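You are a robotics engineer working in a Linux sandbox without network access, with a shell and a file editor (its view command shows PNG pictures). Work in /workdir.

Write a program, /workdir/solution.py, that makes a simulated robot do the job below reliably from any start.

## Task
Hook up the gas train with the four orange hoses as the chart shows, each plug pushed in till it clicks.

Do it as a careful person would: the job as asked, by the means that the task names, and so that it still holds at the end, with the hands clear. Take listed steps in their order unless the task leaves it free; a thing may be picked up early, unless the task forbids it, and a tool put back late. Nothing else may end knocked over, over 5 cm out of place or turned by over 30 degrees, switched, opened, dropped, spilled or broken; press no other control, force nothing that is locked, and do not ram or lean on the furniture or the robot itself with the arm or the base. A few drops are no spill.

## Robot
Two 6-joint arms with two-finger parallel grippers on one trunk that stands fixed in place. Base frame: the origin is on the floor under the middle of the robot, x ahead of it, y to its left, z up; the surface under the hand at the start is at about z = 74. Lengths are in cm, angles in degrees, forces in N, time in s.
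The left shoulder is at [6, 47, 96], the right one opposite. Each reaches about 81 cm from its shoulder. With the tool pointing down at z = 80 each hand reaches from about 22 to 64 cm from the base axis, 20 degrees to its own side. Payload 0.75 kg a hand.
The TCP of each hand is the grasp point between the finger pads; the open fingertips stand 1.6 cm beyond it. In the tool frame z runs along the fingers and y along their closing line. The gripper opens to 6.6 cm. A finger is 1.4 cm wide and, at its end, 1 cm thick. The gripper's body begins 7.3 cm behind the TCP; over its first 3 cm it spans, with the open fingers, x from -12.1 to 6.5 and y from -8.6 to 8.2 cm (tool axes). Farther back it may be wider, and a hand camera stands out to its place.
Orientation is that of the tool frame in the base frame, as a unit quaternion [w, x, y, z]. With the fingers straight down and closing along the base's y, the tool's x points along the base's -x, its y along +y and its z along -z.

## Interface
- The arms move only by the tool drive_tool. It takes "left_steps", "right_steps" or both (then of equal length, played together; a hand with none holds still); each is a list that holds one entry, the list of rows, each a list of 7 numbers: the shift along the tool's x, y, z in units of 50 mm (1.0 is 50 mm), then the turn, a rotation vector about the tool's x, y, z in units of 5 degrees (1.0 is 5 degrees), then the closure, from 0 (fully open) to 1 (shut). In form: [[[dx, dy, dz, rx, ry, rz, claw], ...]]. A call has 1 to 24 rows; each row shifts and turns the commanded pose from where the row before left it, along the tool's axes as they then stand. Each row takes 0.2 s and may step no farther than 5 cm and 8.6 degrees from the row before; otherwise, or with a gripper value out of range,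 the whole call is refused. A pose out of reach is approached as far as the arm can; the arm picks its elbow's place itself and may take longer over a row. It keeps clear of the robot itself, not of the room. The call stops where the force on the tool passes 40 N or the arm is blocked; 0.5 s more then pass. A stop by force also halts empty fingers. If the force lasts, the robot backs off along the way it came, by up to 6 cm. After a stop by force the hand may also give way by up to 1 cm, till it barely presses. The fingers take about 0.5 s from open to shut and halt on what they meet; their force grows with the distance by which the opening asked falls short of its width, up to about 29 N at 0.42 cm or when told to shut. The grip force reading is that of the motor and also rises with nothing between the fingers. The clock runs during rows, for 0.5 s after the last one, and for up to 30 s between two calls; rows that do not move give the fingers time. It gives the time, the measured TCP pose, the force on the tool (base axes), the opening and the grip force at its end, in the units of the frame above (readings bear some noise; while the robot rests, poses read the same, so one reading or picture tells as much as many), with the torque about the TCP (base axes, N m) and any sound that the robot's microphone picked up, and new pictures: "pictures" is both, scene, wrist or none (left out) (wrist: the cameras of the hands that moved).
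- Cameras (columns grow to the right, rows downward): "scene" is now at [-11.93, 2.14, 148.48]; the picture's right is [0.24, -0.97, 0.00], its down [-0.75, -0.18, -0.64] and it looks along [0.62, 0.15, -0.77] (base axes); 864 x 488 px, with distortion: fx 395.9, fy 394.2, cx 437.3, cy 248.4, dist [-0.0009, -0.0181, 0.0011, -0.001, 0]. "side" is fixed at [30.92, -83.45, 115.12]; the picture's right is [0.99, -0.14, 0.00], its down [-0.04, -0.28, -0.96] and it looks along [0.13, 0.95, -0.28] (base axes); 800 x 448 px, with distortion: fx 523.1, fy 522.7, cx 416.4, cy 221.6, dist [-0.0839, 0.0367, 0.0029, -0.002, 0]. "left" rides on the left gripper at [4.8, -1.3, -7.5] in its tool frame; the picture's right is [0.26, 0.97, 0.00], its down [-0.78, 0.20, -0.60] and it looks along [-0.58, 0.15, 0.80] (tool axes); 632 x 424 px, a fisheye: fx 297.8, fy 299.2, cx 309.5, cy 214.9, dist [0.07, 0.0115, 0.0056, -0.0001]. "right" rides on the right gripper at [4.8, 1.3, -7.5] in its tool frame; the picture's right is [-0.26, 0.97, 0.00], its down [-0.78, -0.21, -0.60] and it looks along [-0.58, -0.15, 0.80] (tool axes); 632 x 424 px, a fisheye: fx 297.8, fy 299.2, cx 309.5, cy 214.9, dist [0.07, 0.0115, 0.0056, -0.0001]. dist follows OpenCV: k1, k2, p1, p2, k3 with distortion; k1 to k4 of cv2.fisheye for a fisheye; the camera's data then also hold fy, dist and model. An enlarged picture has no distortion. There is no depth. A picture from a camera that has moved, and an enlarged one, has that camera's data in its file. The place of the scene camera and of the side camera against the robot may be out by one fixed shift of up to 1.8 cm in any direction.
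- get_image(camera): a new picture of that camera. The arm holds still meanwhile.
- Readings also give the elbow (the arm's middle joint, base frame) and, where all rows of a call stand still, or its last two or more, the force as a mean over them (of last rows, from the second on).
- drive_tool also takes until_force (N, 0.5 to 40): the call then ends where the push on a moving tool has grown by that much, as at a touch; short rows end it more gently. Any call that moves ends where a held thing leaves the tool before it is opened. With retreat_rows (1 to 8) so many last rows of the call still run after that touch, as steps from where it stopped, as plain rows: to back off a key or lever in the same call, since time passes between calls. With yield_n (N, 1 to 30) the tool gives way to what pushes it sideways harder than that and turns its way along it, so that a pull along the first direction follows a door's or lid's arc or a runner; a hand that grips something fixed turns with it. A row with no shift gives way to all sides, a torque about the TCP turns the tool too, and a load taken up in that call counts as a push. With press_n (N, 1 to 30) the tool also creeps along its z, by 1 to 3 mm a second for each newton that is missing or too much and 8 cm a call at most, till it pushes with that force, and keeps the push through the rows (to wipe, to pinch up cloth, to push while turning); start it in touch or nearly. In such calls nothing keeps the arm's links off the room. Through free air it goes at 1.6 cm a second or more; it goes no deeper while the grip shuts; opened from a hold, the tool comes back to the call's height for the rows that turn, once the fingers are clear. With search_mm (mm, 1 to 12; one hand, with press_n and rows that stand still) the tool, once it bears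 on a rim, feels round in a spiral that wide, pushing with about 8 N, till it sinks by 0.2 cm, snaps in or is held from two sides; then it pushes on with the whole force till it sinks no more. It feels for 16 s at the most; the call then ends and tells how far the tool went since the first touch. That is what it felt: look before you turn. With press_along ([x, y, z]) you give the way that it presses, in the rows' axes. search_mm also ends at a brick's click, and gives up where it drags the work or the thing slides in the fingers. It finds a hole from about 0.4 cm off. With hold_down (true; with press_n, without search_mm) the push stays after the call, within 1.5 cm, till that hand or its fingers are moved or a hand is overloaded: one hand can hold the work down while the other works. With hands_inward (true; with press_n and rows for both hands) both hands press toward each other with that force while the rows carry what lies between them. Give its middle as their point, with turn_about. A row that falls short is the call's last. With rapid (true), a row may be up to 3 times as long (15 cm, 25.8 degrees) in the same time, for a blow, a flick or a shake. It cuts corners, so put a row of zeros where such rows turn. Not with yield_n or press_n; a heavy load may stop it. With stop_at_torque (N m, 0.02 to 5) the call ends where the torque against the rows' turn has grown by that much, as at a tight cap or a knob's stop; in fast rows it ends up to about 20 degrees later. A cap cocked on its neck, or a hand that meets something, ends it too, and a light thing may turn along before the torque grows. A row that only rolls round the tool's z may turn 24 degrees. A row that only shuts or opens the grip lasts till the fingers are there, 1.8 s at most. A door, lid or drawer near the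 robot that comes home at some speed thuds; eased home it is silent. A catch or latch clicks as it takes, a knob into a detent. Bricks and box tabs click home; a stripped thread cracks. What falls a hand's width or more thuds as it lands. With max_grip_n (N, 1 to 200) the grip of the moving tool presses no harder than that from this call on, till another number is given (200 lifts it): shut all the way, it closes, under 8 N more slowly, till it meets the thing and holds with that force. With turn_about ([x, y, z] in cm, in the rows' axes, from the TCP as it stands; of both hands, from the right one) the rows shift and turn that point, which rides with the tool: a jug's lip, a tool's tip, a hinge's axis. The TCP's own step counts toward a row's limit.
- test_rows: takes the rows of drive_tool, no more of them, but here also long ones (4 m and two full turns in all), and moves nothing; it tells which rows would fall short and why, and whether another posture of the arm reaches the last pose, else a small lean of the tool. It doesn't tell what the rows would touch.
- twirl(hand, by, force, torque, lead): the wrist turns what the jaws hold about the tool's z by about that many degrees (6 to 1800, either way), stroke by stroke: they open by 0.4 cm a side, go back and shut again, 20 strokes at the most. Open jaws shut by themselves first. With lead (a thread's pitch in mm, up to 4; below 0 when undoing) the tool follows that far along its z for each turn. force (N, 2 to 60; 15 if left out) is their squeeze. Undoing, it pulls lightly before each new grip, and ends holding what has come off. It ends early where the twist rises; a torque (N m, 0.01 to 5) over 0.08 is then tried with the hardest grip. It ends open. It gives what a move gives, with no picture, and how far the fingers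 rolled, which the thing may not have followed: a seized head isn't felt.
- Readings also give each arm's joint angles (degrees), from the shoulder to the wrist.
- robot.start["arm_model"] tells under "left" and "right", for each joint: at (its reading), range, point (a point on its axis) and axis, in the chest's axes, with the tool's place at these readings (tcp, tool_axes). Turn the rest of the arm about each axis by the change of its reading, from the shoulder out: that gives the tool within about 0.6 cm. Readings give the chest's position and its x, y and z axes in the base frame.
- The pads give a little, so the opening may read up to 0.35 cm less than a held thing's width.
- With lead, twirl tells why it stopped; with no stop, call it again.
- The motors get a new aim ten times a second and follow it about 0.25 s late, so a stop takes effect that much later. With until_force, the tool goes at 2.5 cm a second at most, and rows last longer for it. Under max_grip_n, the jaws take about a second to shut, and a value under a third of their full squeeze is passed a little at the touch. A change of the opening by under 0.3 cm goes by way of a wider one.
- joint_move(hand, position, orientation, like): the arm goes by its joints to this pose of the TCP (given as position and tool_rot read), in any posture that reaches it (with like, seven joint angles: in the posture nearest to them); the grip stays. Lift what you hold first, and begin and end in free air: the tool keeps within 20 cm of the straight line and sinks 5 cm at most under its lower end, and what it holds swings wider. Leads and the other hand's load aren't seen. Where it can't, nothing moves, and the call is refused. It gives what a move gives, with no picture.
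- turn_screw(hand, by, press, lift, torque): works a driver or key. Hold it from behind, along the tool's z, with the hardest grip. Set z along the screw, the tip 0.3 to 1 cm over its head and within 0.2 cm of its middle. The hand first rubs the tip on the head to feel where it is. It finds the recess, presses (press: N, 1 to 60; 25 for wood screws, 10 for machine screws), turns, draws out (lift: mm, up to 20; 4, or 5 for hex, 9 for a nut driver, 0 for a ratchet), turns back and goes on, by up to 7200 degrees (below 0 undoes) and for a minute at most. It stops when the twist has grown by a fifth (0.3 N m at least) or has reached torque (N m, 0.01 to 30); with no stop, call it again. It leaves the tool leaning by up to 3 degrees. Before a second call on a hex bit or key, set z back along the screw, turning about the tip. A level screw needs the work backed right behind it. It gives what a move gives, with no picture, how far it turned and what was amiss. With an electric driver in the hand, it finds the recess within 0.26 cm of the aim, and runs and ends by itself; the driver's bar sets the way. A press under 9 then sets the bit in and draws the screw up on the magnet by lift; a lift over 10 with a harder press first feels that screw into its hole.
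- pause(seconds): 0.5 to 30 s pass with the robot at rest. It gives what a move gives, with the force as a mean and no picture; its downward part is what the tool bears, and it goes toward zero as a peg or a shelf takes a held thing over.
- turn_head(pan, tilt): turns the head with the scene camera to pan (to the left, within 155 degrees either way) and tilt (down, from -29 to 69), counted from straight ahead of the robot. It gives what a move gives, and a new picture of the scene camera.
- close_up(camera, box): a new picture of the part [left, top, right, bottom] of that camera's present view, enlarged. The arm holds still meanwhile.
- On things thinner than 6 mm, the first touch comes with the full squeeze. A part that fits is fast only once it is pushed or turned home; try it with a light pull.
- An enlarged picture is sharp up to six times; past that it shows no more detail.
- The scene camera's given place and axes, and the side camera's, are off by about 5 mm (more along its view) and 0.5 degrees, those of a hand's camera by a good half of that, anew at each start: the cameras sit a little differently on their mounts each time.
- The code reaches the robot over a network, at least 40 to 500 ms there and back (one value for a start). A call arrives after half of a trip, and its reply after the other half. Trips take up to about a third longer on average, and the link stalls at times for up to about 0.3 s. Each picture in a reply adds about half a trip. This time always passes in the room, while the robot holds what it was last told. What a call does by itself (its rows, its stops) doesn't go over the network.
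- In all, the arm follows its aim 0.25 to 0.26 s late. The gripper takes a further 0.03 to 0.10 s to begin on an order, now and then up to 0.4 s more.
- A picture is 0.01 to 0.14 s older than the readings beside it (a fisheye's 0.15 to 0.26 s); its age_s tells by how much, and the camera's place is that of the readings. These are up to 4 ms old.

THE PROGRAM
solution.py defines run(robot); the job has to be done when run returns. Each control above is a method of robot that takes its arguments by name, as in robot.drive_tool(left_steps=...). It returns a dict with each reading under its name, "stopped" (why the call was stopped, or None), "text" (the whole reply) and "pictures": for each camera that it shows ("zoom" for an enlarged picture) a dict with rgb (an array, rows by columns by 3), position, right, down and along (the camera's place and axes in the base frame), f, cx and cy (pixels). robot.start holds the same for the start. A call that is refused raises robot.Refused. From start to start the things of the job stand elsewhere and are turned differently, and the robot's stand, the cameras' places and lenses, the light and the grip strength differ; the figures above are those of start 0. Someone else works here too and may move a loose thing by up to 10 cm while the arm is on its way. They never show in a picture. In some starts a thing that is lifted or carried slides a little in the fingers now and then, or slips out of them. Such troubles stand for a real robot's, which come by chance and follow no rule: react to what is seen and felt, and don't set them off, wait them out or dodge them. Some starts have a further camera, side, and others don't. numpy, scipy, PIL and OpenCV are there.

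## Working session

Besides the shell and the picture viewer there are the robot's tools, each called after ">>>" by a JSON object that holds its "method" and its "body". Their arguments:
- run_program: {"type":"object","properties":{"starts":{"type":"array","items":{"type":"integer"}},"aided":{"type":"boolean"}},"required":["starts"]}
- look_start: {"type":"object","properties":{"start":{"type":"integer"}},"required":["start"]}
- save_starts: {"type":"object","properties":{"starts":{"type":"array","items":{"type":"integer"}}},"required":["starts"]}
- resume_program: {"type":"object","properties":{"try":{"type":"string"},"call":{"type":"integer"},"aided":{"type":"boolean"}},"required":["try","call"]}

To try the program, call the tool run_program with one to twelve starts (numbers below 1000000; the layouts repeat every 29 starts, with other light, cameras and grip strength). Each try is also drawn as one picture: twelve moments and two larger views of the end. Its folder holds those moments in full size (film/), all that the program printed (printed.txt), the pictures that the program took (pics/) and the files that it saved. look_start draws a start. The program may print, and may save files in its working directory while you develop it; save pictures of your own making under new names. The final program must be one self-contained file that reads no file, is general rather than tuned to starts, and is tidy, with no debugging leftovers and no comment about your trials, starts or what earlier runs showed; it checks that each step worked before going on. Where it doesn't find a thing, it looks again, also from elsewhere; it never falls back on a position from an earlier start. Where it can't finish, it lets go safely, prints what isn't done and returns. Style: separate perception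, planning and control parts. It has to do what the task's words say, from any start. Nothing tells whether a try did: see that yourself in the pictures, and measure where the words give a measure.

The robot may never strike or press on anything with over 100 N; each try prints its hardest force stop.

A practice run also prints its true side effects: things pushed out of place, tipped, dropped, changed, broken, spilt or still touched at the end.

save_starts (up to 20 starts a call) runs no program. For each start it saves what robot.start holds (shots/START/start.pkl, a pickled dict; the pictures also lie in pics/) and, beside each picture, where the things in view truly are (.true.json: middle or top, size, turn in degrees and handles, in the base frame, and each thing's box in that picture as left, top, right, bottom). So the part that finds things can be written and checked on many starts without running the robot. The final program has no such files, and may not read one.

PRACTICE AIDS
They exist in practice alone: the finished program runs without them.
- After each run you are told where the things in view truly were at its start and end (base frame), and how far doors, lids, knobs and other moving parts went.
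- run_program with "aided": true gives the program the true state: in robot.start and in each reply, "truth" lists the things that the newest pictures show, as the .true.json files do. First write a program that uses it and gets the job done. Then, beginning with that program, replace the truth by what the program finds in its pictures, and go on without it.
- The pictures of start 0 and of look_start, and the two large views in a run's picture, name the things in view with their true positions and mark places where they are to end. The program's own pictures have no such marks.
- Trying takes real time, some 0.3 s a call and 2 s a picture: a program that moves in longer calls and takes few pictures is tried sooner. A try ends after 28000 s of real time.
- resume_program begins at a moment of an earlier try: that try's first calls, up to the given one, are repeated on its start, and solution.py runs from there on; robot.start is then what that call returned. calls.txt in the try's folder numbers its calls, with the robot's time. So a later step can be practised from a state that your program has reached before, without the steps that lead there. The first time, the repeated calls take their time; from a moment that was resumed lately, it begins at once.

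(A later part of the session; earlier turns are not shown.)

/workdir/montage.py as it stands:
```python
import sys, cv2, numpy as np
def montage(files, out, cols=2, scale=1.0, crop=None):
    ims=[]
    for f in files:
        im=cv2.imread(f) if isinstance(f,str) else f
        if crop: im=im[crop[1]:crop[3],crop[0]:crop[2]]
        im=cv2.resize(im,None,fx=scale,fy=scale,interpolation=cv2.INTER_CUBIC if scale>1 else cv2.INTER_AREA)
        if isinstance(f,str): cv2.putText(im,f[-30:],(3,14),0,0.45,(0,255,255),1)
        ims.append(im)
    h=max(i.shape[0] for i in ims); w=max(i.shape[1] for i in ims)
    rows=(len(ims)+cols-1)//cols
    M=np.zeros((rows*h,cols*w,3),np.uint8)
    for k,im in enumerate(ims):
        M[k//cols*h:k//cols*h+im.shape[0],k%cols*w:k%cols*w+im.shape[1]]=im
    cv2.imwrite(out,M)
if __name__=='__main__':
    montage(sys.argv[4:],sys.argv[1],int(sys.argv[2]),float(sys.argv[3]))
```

View /workdir/v/a.png

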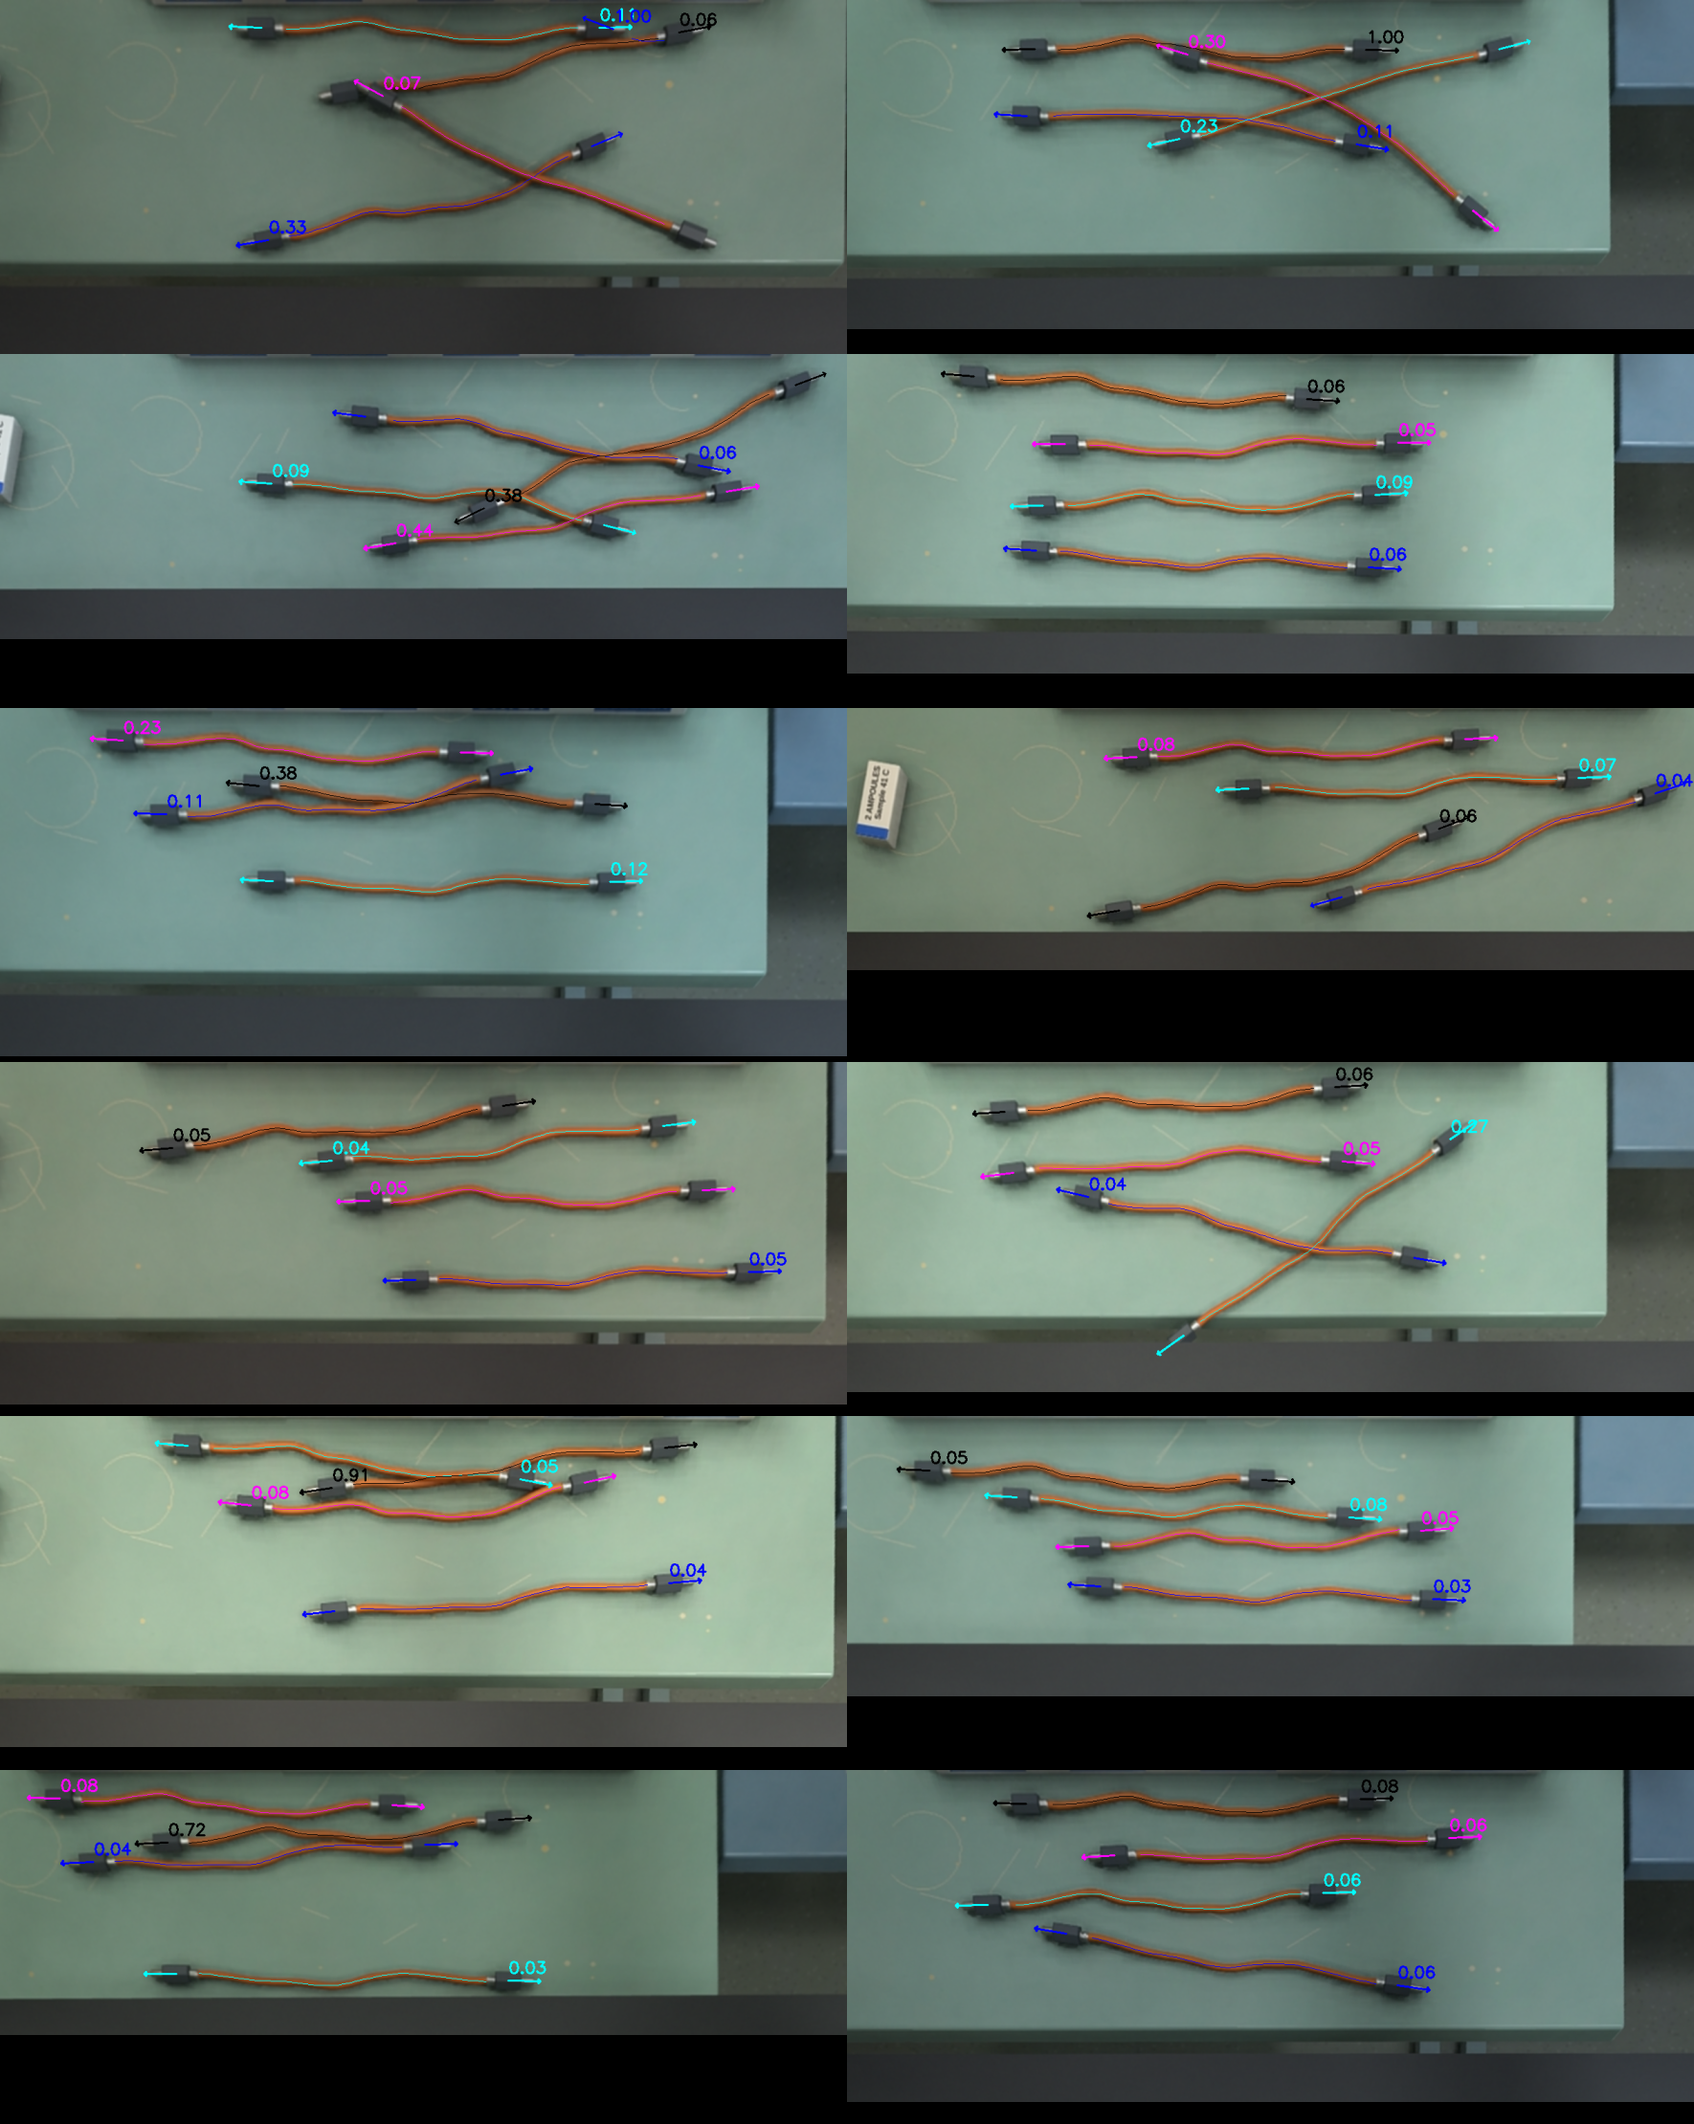

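```bash
cd /workdir; ls; echo; cat base.py; echo ------; cat dev.py; echo -----; cat src/00_head.py
```

```text
base.py
camlib.py
dev.py
montage.py
pics
runs
shots
solution.py
src
start0
t_bench.py
v

import numpy as np, pickle
from scipy.spatial.transform import Rotation as Rot
np.set_printoptions(precision=2,suppress=True,linewidth=200)
def pose(r,h):
    q=r[h+'_tool_rot']; return np.array(r[h+'_position'],float), Rot.from_quat([q[1],q[2],q[3],q[0]]).as_matrix()
def rows_to(p0,R0,p1,R1,claw,step=4.0,turn=7.5,n=None):
    rv=Rot.from_matrix(R0.T@R1).as_rotvec()
    n=n or max(1,int(np.ceil(max(np.linalg.norm(p1-p0)/step,np.degrees(np.linalg.norm(rv))/turn))))
    rows=[];R=R0
    for i in range(n):
        rows.append([*(R.T@(p1-p0)/n/5),*(np.degrees(rv)/n/5),claw]); R=R@Rot.from_rotvec(rv/n).as_matrix()
    return [[float(x) for x in r] for r in rows]
DOWN=np.diag([-1.,1,-1])
def rz(a): return Rot.from_euler('z',a,degrees=True).as_matrix()
def ry(a): return Rot.from_euler('y',a,degrees=True).as_matrix()
def rx(a): return Rot.from_euler('x',a,degrees=True).as_matrix()
def unit(v): v=np.array(v,float); return v/np.linalg.norm(v)
class Dev:
    def __init__(s,robot):
        s.robot=robot; s.r=robot.start; s.cmd={h:pose(s.r,h) for h in ('left','right')}; s.claw={h:(0.0 if s.r[h+'_width']>6 else 1.0 if s.r[h+'_grip_force']>5 else 1-s.r[h+'_width']/6.6) for h in ('left','right')}
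    def show(s,h,tag=''):
        r=s.r; pm,Rm=pose(r,h); p,R=s.cmd[h]
        print(tag,r['time'],h,pm,'err',pm-p,np.degrees(Rot.from_matrix(Rm@R.T).as_rotvec()),'F',r[h+'_wrist_force'],'w',r[h+'_width'],r[h+'_grip_force'],r[h+'_joint angles'],r['stopped'],[l for l in r['text'].split('\n') if not l.startswith(('left_','right_','time','chest','head')) and 'joints allow' not in l])
    def go(s,h,p=None,R=None,claw=None,step=4.0,turn=7.5,n=None,tag='',**kw):
        p0,R0=s.cmd[h]; p=p0 if p is None else np.array(p,float); R=R0 if R is None else R
        if claw is not None: s.claw[h]=claw
        rows=rows_to(p0,R0,p,R,s.claw[h],step,turn,n)
        for i in range(0,len(rows),24):
            k=dict(kw)
            if i+24<len(rows): k.pop('pictures',None)
            s.r=s.robot.drive_tool(**{h+'_steps':[rows[i:i+24]]},**k)
            if s.r['stopped']: break
        s.cmd[h]=(p,R); s.show(h,tag)
        if s.r['stopped'] or 'press_n' in kw: s.cmd[h]=pose(s.r,h)
        return s.r
    def truth(s,name='hose plug'):
        for t in s.r.get('truth',[]) if not isinstance(s.r.get('truth'),dict) else s.r['truth']['things']:
            if t['name']==name: print('   ',t['centre'],t.get('yaw'),t.get('tilt'))
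def grasp_frame(nose,back,alpha):
    """tool frame whose z makes alpha with the nose; back = direction from which the tool comes"""
    nose=unit(nose); a=-unit(back-nose*(np.dot(back,nose))); al=np.radians(alpha)
    z=np.cos(al)*nose+np.sin(al)*a; x=np.sin(al)*nose-np.cos(al)*a
    return np.c_[x,np.cross(z,x),z]
SIDE={'left':1,'right':-1}
R0=np.array([[0,0,1.],[0,1,0],[-1,0,0]])
LIM=np.array([[-175,175],[-104,70],[0,0],[2,178],[-175,175],[-105,126],[-175,175.]])
def fk(h,q):
    m=-SIDE[h]; S=np.array([6,47.*SIDE[h],96]); W=rz(m*q[0])
    E=S+W@ry(q[1]+11.31)@[0,0,30.59]; F=W@ry(q[1]+q[3]-90); Wr=E+F@[30,0,0]
    R=F@rx(m*q[4])@ry(q[5])@rx(m*q[6])@R0
    return Wr+19.97*R[:,2],R
def ik(h,p,R):
    m=-SIDE[h]; w=p-19.97*R[:,2]-np.array([6,47.*SIDE[h],96]); r=np.hypot(w[0],w[1]); D=np.linalg.norm(w)
    if D>60.4: return []
    q1=np.degrees(np.arctan2(w[1],w[0])); el=np.degrees(np.arctan2(w[2],r))
    a=np.degrees(np.arccos((30.59**2+D*D-900)/(2*30.59*D))); b=np.degrees(np.arccos((900+D*D-30.59**2)/(60*D)))
    q2=90-el-a-11.31; pf=b-el; q4=pf+90-q2
    M=(rz(q1)@ry(pf)).T@R@R0.T
    a5,a6,a7=Rot.from_matrix(M).as_euler('XYX',degrees=True)
    wrap=lambda x:(x+180)%360-180
    return [np.array([m*q1,q2,0,q4,m*a5,a6,m*a7]),np.array([m*q1,q2,0,q4,m*wrap(a5+180),-a6,m*wrap(a7+180)])]
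def hd(a): return np.array([np.cos(np.radians(a)),np.sin(np.radians(a)),0])
------
import glob, json, pickle, sys, time
for _f in sorted(glob.glob('/workdir/src/*.py')): exec(compile(open(_f).read(),_f,'exec'))
np.set_printoptions(precision=2,suppress=True,linewidth=200)
from montage import montage
def load(f):
    f=f.replace('.png','').replace('.json','')
    p=json.load(open(f+'.json')); p['rgb']=cv2.imread(f+'.png')[:,:,::-1].copy(); return p
def true_plugs(s):
    T={}
    for f in glob.glob(f'/workdir/shots/{s%29}/pics/*.true.json'):
        for t in json.load(open(f))['things']:
            if t['name']=='hose plug': T[tuple(t['centre'])]=t
    return list(T.values())
-----
"""Hook up the gas train: four hoses, eight plugs, as the chart shows."""
import itertools

import cv2
import numpy as np
from scipy import ndimage
from scipy.optimize import least_squares
from scipy.spatial.transform import Rotation

# ----------------------------------------------------------------------------
# The equipment (cm, degrees)
# ----------------------------------------------------------------------------
BENCH_Z = 74.0
PORT_Z = BENCH_Z + 16.6
PORT_R, PORT_H, HOLE_R = 1.0, 2.0, 0.4
# The ports from left to right, and the four links between them on the chart.
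PORTS = (("gas in", "blue"), ("trap", "red"), ("trap", "white"), ("washer", "red"),
         ("washer", "white"), ("dryer", "red"), ("dryer", "white"), ("bubbler", "red"))
PORT_OFFSETS = np.array([0.0, 9.0, 13.0, 21.0, 25.0, 33.0, 37.0, 46.0])
LINKS = ((0, 2), (1, 3), (4, 5), (6, 7))

# A plug along its axis, from the middle of its hexagon toward its nose.
HEX_R, HEX_END = 0.866, 1.25
NOSE_R, NOSE_END = 0.32, 2.45
FERRULE_R, FERRULE_END = 0.42, -2.0
HOSE_R, HOSE_LENGTH = 0.37, 27.0

UP = np.array([0.0, 0.0, 1.0])
HANDS = ("left", "right")
SIDE = {"left": 1.0, "right": -1.0}


# ----------------------------------------------------------------------------
# Geometry
# ----------------------------------------------------------------------------
def unit(v):
    v = np.asarray(v, float)
    return v / (np.linalg.norm(v, axis=-1, keepdims=True) + 1e-12)


def turn(axis, degrees):
    return Rotation.from_rotvec(unit(axis) * np.radians(degrees)).as_matrix()


def heading_vector(degrees):
    return np.array([np.cos(np.radians(degrees)), np.sin(np.radians(degrees)), 0.0])


def heading_of(v):
    return np.degrees(np.arctan2(v[1], v[0]))


def wrap(degrees):
    return (degrees + 180.0) % 360.0 - 180.0


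def angle_between(a, b):
    return np.degrees(np.arccos(np.clip(unit(a) @ unit(b), -1.0, 1.0)))


def across(v, axis):
    """The part of v at right angles to the unit vector axis."""
    return v - (v @ axis) * axis


def turn_onto(a, b):
    """The least rotation that takes direction a to direction b."""
    return turn(np.cross(a, b), angle_between(a, b))


def rotation_vector(R):
    return np.degrees(Rotation.from_matrix(R).as_rotvec())


class View:
    """A picture with its camera."""

    def __init__(self, picture):
        self.rgb = picture["rgb"]
        self.position = np.array(picture["position"], float)
        axes = np.array([picture["right"], picture["down"], picture["along"]], float).T
        self.axes = Rotation.from_matrix(axes).as_matrix()
        self.focal = np.array([picture["f"], picture.get("fy", picture["f"])], float)
        self.centre = np.array([picture["cx"], picture["cy"]], float)
        self.size = np.array(self.rgb.shape[1::-1], float)

    def project(self, points):
        local = (np.asarray(points, float) - self.position) @ self.axes
        return local[..., :2] / np.maximum(local[..., 2:], 1e-3) * self.focal + self.centre

    def rays(self, pixels):
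        xy = (np.asarray(pixels, float) - self.centre) / self.focal
        return unit(np.concatenate([xy, np.ones_like(xy[..., :1])], -1) @ self.axes.T)

    def on_level(self, pixels, z):
        rays = self.rays(pixels)
        return self.position + rays * ((z - self.position[2]) / rays[..., 2:])

    def scale_at(self, point):
        """Pixels per cm."""
        return self.focal[0] / ((point - self.position) @ self.axes[:, 2])

    def shows(self, points, margin=0.0):
        pixels = self.project(points)
        return np.all((pixels >= margin) & (pixels <= self.size - 1 - margin), axis=-1)


def sample(image, pixels):
    """Bilinear samples of an image at (..., 2) pixels."""
    flat = np.asarray(pixels, np.float32).reshape(-1, 2)
    count = len(flat)
    grid = np.resize(flat, (-(-count // 1024), 1024, 2))
    values = cv2.remap(image, grid, None, cv2.INTER_LINEAR, borderMode=cv2.BORDER_REPLICATE)
    values = values.reshape(-1, *image.shape[2:])[:count]
    return values.reshape(*np.shape(pixels)[:-1], *image.shape[2:])


def blurred(image, sigma):
    return cv2.GaussianBlur(np.asarray(image, np.float32), (0, 0), sigma)
```

```bash
cd /workdir; cat src/10_rack.py; echo ------; cat src/20_bench.py; echo -----; cat t_bench.py; echo ----; cat solution.py | tail -40; ls runs
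```

```text
# ----------------------------------------------------------------------------
# Perception: the rack
# ----------------------------------------------------------------------------
def colour_name(rgb):
    r, g, b = rgb
    if r > 0.72 * (g + b):
        return "red"
    if b > 0.7 * (r + g):
        return "blue"
    if min(rgb) > 0.68 * max(rgb):
        return "white"
    return None


def find_ports(view):
    """The eight ports, left to right: dark holes in coloured tops that stand in a row."""
    step = 0.08
    xs, ys = np.arange(36, 64, step), np.arange(-46, 46, step)
    grid = np.stack(np.meshgrid(xs, ys, [PORT_Z], indexing="ij"), -1)[:, :, 0]
    top = blurred(sample(view.rgb, view.project(grid)), 0.1 / step)
    value = top.max(-1)
    shifts = [np.round(0.75 / step * heading_vector(a)[:2]).astype(int) for a in range(0, 360, 30)]
    ring = np.array([np.roll(value, shift, (0, 1)) for shift in shifts])
    depth = blurred((np.sort(ring, 0)[1] - value) / (ring.mean(0) + 20), 0.08 / step)
    peaks = (depth == ndimage.maximum_filter(depth, int(1.5 / step))) & (depth > 0.2)
    holes = []
    for i, j in np.argwhere(peaks & view.shows(grid, 8)):
        around = np.array([top[(i + a) % len(xs), (j + b) % len(ys)] for a, b in shifts])
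        names = [colour_name(rgb) for rgb in around]
        colour = colour_name(np.median(around, 0))
        if colour and names.count(colour) >= 9:
            holes.append((grid[i, j], colour, depth[i, j]))
    return fit_row(holes)


def fit_row(holes):
    """Lay the rack's row of ports through the holes that were seen."""
    places = np.array([hole[0] for hole in holes]).reshape(-1, 3)
    fits = np.array([[hole[1] == colour for hole in holes] for _, colour in PORTS])
    options = np.argwhere(fits)
    best = []
    for (i, a), (j, b) in itertools.combinations(options, 2):
        span = PORT_OFFSETS[j] - PORT_OFFSETS[i]
        if span < 20:
            continue
        along = (places[b] - places[a]) / span
        if abs(np.linalg.norm(along) - 1) > 0.06 or along[1] > -0.8:
            continue
        row = places[a] + np.outer(PORT_OFFSETS - PORT_OFFSETS[i], along)
        misses = np.linalg.norm(row[:, None] - places, axis=-1) + 9.0 * ~fits
        matched = [(k, misses[k].argmin()) for k in range(len(PORTS)) if misses[k].min() < 0.4]
        best = max(best, matched, key=len)
    if len(best) < 6:
        return None
    ports, seen = np.array(best).T
    along = unit(np.polyfit(PORT_OFFSETS[ports], places[seen], 1)[0])
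    return places[seen].mean(0) + np.outer(PORT_OFFSETS - PORT_OFFSETS[ports].mean(), along)


------
# ----------------------------------------------------------------------------
# Perception: hoses that lie on the bench
# ----------------------------------------------------------------------------
def orangeness(rgb):
    """1 on a hose, 0 elsewhere."""
    r, g, b = np.moveaxis(np.asarray(rgb, np.float32) + 4.0, -1, 0)
    return (np.clip(((r - b) / r - 0.42) / 0.2, 0, 1) * np.clip((0.72 - g / r) / 0.1, 0, 1)
            * np.clip(((g - b) / r - 0.05) / 0.08, 0, 1))


def greenness(rgb):
    """The bench's colour, alike in light and shade."""
    r, g, b = np.moveaxis(np.log(np.asarray(rgb, np.float32) + 4.0), -1, 0)
    return g - (r + b) / 2


class Hose:
    """A hose on the bench: its centre line, its plugs as (middle, nose direction), and how
    strongly the picture says that something lies across it."""

    def __init__(self, line, plugs, covered):
        self.line, self.plugs, self.covered = line, plugs, covered


class BenchMap:
    """The bench in front of the rack as seen from straight above."""

    STEP = 0.0625
    ORIGIN = np.array([12.0, -52.0, BENCH_Z + 0.75])

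    def __init__(self, views, rack_front):
        xs = np.arange(self.ORIGIN[0], rack_front + 1.0, self.STEP)
        ys = np.arange(self.ORIGIN[1], -self.ORIGIN[1], self.STEP)
        grid = np.stack(np.meshgrid(xs, ys, self.ORIGIN[2:], indexing="ij"), -1)[:, :, 0]
        total, weight = np.zeros(grid.shape, np.float32), np.full(grid.shape[:2], 1e-6, np.float32)
        for view in views:
            pixels = view.project(grid)
            inside = np.clip(np.minimum(pixels, view.size - 1 - pixels).min(-1), 0, 40)
            total += sample(view.rgb, pixels) * inside[..., None]
            weight += inside
        self.rgb = blurred(total / weight[..., None], 0.05 / self.STEP)
        self.seen = weight > 0.5
        self.orange = orangeness(self.rgb).astype(np.float32)
        near = (blurred(self.orange, 1.5 / self.STEP) > 0.02) & self.seen
        if not near.any():
            near = self.seen
        value, green = self.rgb.mean(-1), greenness(self.rgb)
        darker = np.clip((0.9 - value / np.percentile(value[near], 70)) / 0.15, 0, 1)
        greyer = np.clip((np.percentile(green[near], 70) - green - 0.03) / 0.05, 0, 1)
        self.dark = (darker * greyer * (1 - self.orange)).astype(np.float32)
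        self.glow = np.maximum(self.rgb[..., 0] - self.rgb[..., 2], 0) * self.orange
        ridge = blurred(self.glow, 0.12 / self.STEP)
        full = np.percentile(np.append(ridge[self.orange > 0.9], 1.0), 85)
        self.ridge = np.minimum(ridge / full, 1.0).astype(np.float32)

    def at(self, image, points):
        return sample(image, (np.asarray(points)[..., 1::-1] - self.ORIGIN[1::-1]) / self.STEP)

    def plug_score(self, middles, headings):
        nose = np.stack([np.cos(headings), np.sin(headings)], -1)[:, None]
        side = nose[..., ::-1] * [-1, 1]

        def mean(image, alongs, sides):
            a, s = np.array(list(itertools.product(alongs, sides))).T
            return self.at(image, middles[:, None] + a[:, None] * nose + s[:, None] * side).mean(-1)

        lengthwise = np.linspace(-1.1, 1.1, 7)
        body = mean(self.dark, lengthwise, np.linspace(-0.62, 0.62, 5))
        flanks = [mean(self.dark, lengthwise, (s, 1.15 * s)) for s in (-1.15, 1.15)]
        ends = mean(self.dark, (-1.55, 1.55), (-0.65, 0.0, 0.65))
        hose = mean(self.orange, (-2.3, -2.7, -3.1), (-0.35, 0.0, 0.35))
        ferrule = mean(self.orange, (-1.4, -1.7), (-0.2, 0.0, 0.2))
        return body * (1 - 0.25 * sum(flanks) - 0.5 * ends) * np.minimum(hose / 0.55, 1) - 0.4 * ferrule

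    def find_plugs(self):
        solid = blurred(self.dark, 0.45 / self.STEP) > 0.6
        beside = ndimage.maximum_filter(self.orange, int(5.5 / self.STEP)) > 0.8
        spots = np.argwhere((solid & beside & self.seen)[::3, ::3]) * 3 * self.STEP + self.ORIGIN[:2]
        if not len(spots):
            return []
        headings = np.radians(np.arange(0, 360, 10))
        scores = np.array([self.plug_score(spots, np.full(len(spots), h)) for h in headings])
        score, heading = scores.max(0), headings[scores.argmax(0)]
        fine = np.array(list(itertools.product(np.linspace(-0.2, 0.2, 7), np.linspace(-0.2, 0.2, 7),
                                               np.radians(np.arange(-9, 10, 3)))))
        plugs = []
        while score.max() > 0.45:
            k = score.argmax()
            tries = np.append(spots[k], heading[k]) + fine
            weights = np.exp(60 * self.plug_score(tries[:, :2], tries[:, 2]).astype(float))
            x, y, h = weights @ tries / weights.sum()
            plugs.append((np.array([x, y, self.ORIGIN[2]]), heading_vector(np.degrees(h))))
            score[np.linalg.norm(spots - spots[k], axis=1) < 1.45] = 0
        return plugs

    def trace(self, plug, others):
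        """Follow the hose from a plug; gives its centre line and the plug at its far end."""
        step, turns = 0.5, np.radians([-14, -8, -3, 0, 3, 8, 14])
        start = (plug[0] + FERRULE_END * plug[1])[:2]
        paths = (start + np.outer(np.linspace(-0.4, 0.4, 5), plug[1][1::-1] * [-1, 1]))[:, None]
        headings, costs = np.full(5, np.radians(heading_of(-plug[1]))), np.zeros(5)
        best = (np.inf, None, None)
        for count in range(1, int((HOSE_LENGTH + 1.5) / step) + 1):
            parent = np.repeat(np.arange(len(paths)), len(turns))
            bend = np.tile(turns, len(paths))
            headings = headings[parent] + bend
            forward = np.stack([np.cos(headings), np.sin(headings)], -1)
            ends = paths[parent, -1] + step * forward
            costs = costs[parent] + 1 - self.at(self.ridge, ends) + 12 * bend ** 2
            order = np.argsort(costs)
            cells = np.round(np.c_[ends / 0.1, headings / 0.1][order]) @ [4e6, 1e3, 1]
            keep = order[np.sort(np.unique(cells, return_index=True)[1])[:700]]
            paths = np.concatenate([paths[parent[keep]], ends[keep, None]], 1)
            headings, costs, forward = headings[keep], costs[keep], forward[keep]
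            short = HOSE_LENGTH - count * step
            if abs(short) < step / 2 and costs[0] + 14 < best[0]:
                best = (costs[0] + 14, paths[0], None)
            for other in others if abs(short) <= 1.5 else ():
                miss = np.linalg.norm(paths[:, -1] - (other[0] + FERRULE_END * other[1])[:2], axis=1)
                total = costs + 4 * miss ** 2 + 20 * (1 - forward @ other[1][:2]) + short ** 2
                if total.min() < best[0]:
                    best = (total.min(), paths[total.argmin()], other)
        return best

    def covering(self, line):
        """The deepest dark stroke across the middle of a hose."""
        dense = ndimage.zoom(line, (6, 1), order=1)[8:-8]
        side = unit(np.gradient(dense, axis=0))[:, ::-1] * [-1, 1]
        glow = np.max([self.at(self.glow, dense + s * side) for s in (-0.08, 0.0, 0.08)], 0)
        glow = ndimage.gaussian_filter1d(glow, 0.8)
        return float(np.max(1 - glow / (ndimage.percentile_filter(glow, 70, 90) + 1e-3)))

    def find_hoses(self):
        plugs = self.find_plugs()
        traces = [(*self.trace(p, [q for q in plugs if q is not p]), p) for p in plugs]
        hoses, used = [], set()
        for _, line, far, near in sorted(traces, key=lambda t: t[0]):
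            if id(near) in used:
                continue
            ends = [near] if far is None or id(far) in used else [near, far]
            used.update(id(p) for p in ends)
            visible = line[:np.flatnonzero(self.at(self.orange, line) > 0.5).max(initial=6) + 1]
            level = np.full(len(visible), BENCH_Z + HOSE_R)
            hoses.append(Hose(np.c_[visible, level], ends, self.covering(visible)))
        return hoses


-----
from dev import *
ims=[]
for s in map(int,sys.argv[1:]):
    d=glob.glob(f'runs/00[789]_start{s}')[0]
    v=View(load(f'{d}/pics/003_zoom')); t=time.time()
    P=find_ports(v)
    m=BenchMap([v],P[:,0].min()-5); H=m.find_hoses(); t=time.time()-t
    T=np.array([t['centre'] for t in true_plugs(s)])
    E=np.array([p[0]-T[np.linalg.norm(T-p[0],axis=1).argmin()] for h in H for p in h.plugs])
    e=E.mean(0)
    col=v.rgb[:,380:480].mean((1,2)); g=col[:-3]-col[3:]; k=360+g[360:450].argmax()+1.5
    print(s,'G',P[0,:2]-e[:2],'n',[len(h.plugs) for h in H],'cov',np.array([h.covered for h in H]),'err',e[:2],E.std(0)[:2],'plate',v.on_level([430,k],83.3)[0].round(1),round(t,1))
    im=m.rgb[:,:,::-1].astype(np.uint8).copy()
    px=lambda p:np.round((p[...,1::-1]-m.ORIGIN[1::-1])/m.STEP).astype(np.int32)
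    im=np.ascontiguousarray(im); 
    for h,c in zip(H,[(255,0,0),(255,255,0),(255,0,255),(0,0,0)]*3):
        cv2.polylines(im,[px(h.line)],False,c,1)
        for p in h.plugs: cv2.arrowedLine(im,tuple(px(p[0])),tuple(px(p[0]+3*p[1])),c,2)
    im=np.ascontiguousarray(im[100:,200:-200][::-1,::-1])
    for h,c in zip(H,[(255,0,0),(255,255,0),(255,0,255),(0,0,0)]*3):
        q=px(h.plugs[0][0]); cv2.putText(im,'%.2f'%h.covered,(int(im.shape[1]-(q[0]-200)),int(im.shape[0]-(q[1]-100)-12)),0,0.8,c,2)
    ims.append(im)
montage(ims,'v/a.png',2,0.7)
----
        u,_,vt=np.linalg.svd(s.R); s.R=u@vt
        s.K=np.array([[p['f'],0,p['cx']],[0,p.get('fy',p['f']),p['cy']],[0,0,1.]])
        s.dist=np.array(p['dist'],float) if 'dist' in p else None
        s.fish=p.get('model')=='fisheye'; s.rgb=p.get('rgb')
    def proj(s,P):
        P=np.atleast_2d(np.array(P,float)); Q=(P-s.p)@s.R
        if s.fish:
            r=np.hypot(Q[:,0],Q[:,1])+1e-12; t=np.arctan2(r,Q[:,2]); k=s.dist
            td=t*(1+k[0]*t**2+k[1]*t**4+k[2]*t**6+k[3]*t**8)
            xy=Q[:,:2]*(td/r)[:,None]
            return xy*[s.K[0,0],s.K[1,1]]+s.K[:2,2]
        return cv2.projectPoints(Q,np.zeros(3),np.zeros(3),s.K,s.dist)[0][:,0]
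    def ray(s,uv):
        uv=np.atleast_2d(np.array(uv,float))[:,None,:]
        xy=(cv2.fisheye.undistortPoints(uv,s.K,s.dist) if s.fish else cv2.undistortPoints(uv,s.K,s.dist))[:,0]
        d=np.c_[xy,np.ones(len(xy))]@s.R.T
        return d/np.linalg.norm(d,axis=1)[:,None]
    def onz(s,uv,z):
        d=s.ray(uv); return s.p+d*((z-s.p[2])/d[:,2])[:,None]
def load(f):
    f=f.replace('.png','').replace('.json','')
    p=json.load(open(f+'.json')); p['rgb']=cv2.imread(f+'.png')[:,:,::-1].copy(); return p
def tri(cams,uvs):
    A=np.zeros((3,3));b=np.zeros(3)
    for c,uv in zip(cams,uvs):
        d=c.ray(uv)[0]; M=np.eye(3)-np.outer(d,d); A+=M; b+=M@c.p
    return np.linalg.solve(A,b)
def zoom(robot,cam,c,pts,m=4):
    uv=c.proj(pts); lo=uv.min(0)-m; hi=uv.max(0)+m
    return robot.close_up(camera=cam,box=[int(lo[0]),int(lo[1]),int(hi[0]),int(hi[1])])
def run(robot):
    d=Dev(robot)
    rows={}
    for h in ('left','right'):
        p,R=d.cmd[h]; rows[h+'_steps']=[rows_to(p,R,np.array([30,45*SIDE[h],106.]),DOWN,0,n=12)]
    robot.drive_tool(**rows)
    r=robot.turn_head(pan=0,tilt=52); c=Cam(r['pictures']['scene'])
    zoom(robot,'scene',c,[[18,42,74],[18,-42,74],[56,38,92],[56,-42,92]])
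    zoom(robot,'scene',c,[[44,36,90],[44,-5,90],[58,36,90],[58,-5,90]])
    zoom(robot,'scene',c,[[44,0,90],[44,-41,90],[58,0,90],[58,-41,90]])
003_start0
004_start0
005_start6
006_start6
007_start0
007_start1
007_start10
007_start11
007_start2
007_start3
007_start4
007_start5
007_start6
007_start7
007_start8
007_start9
```

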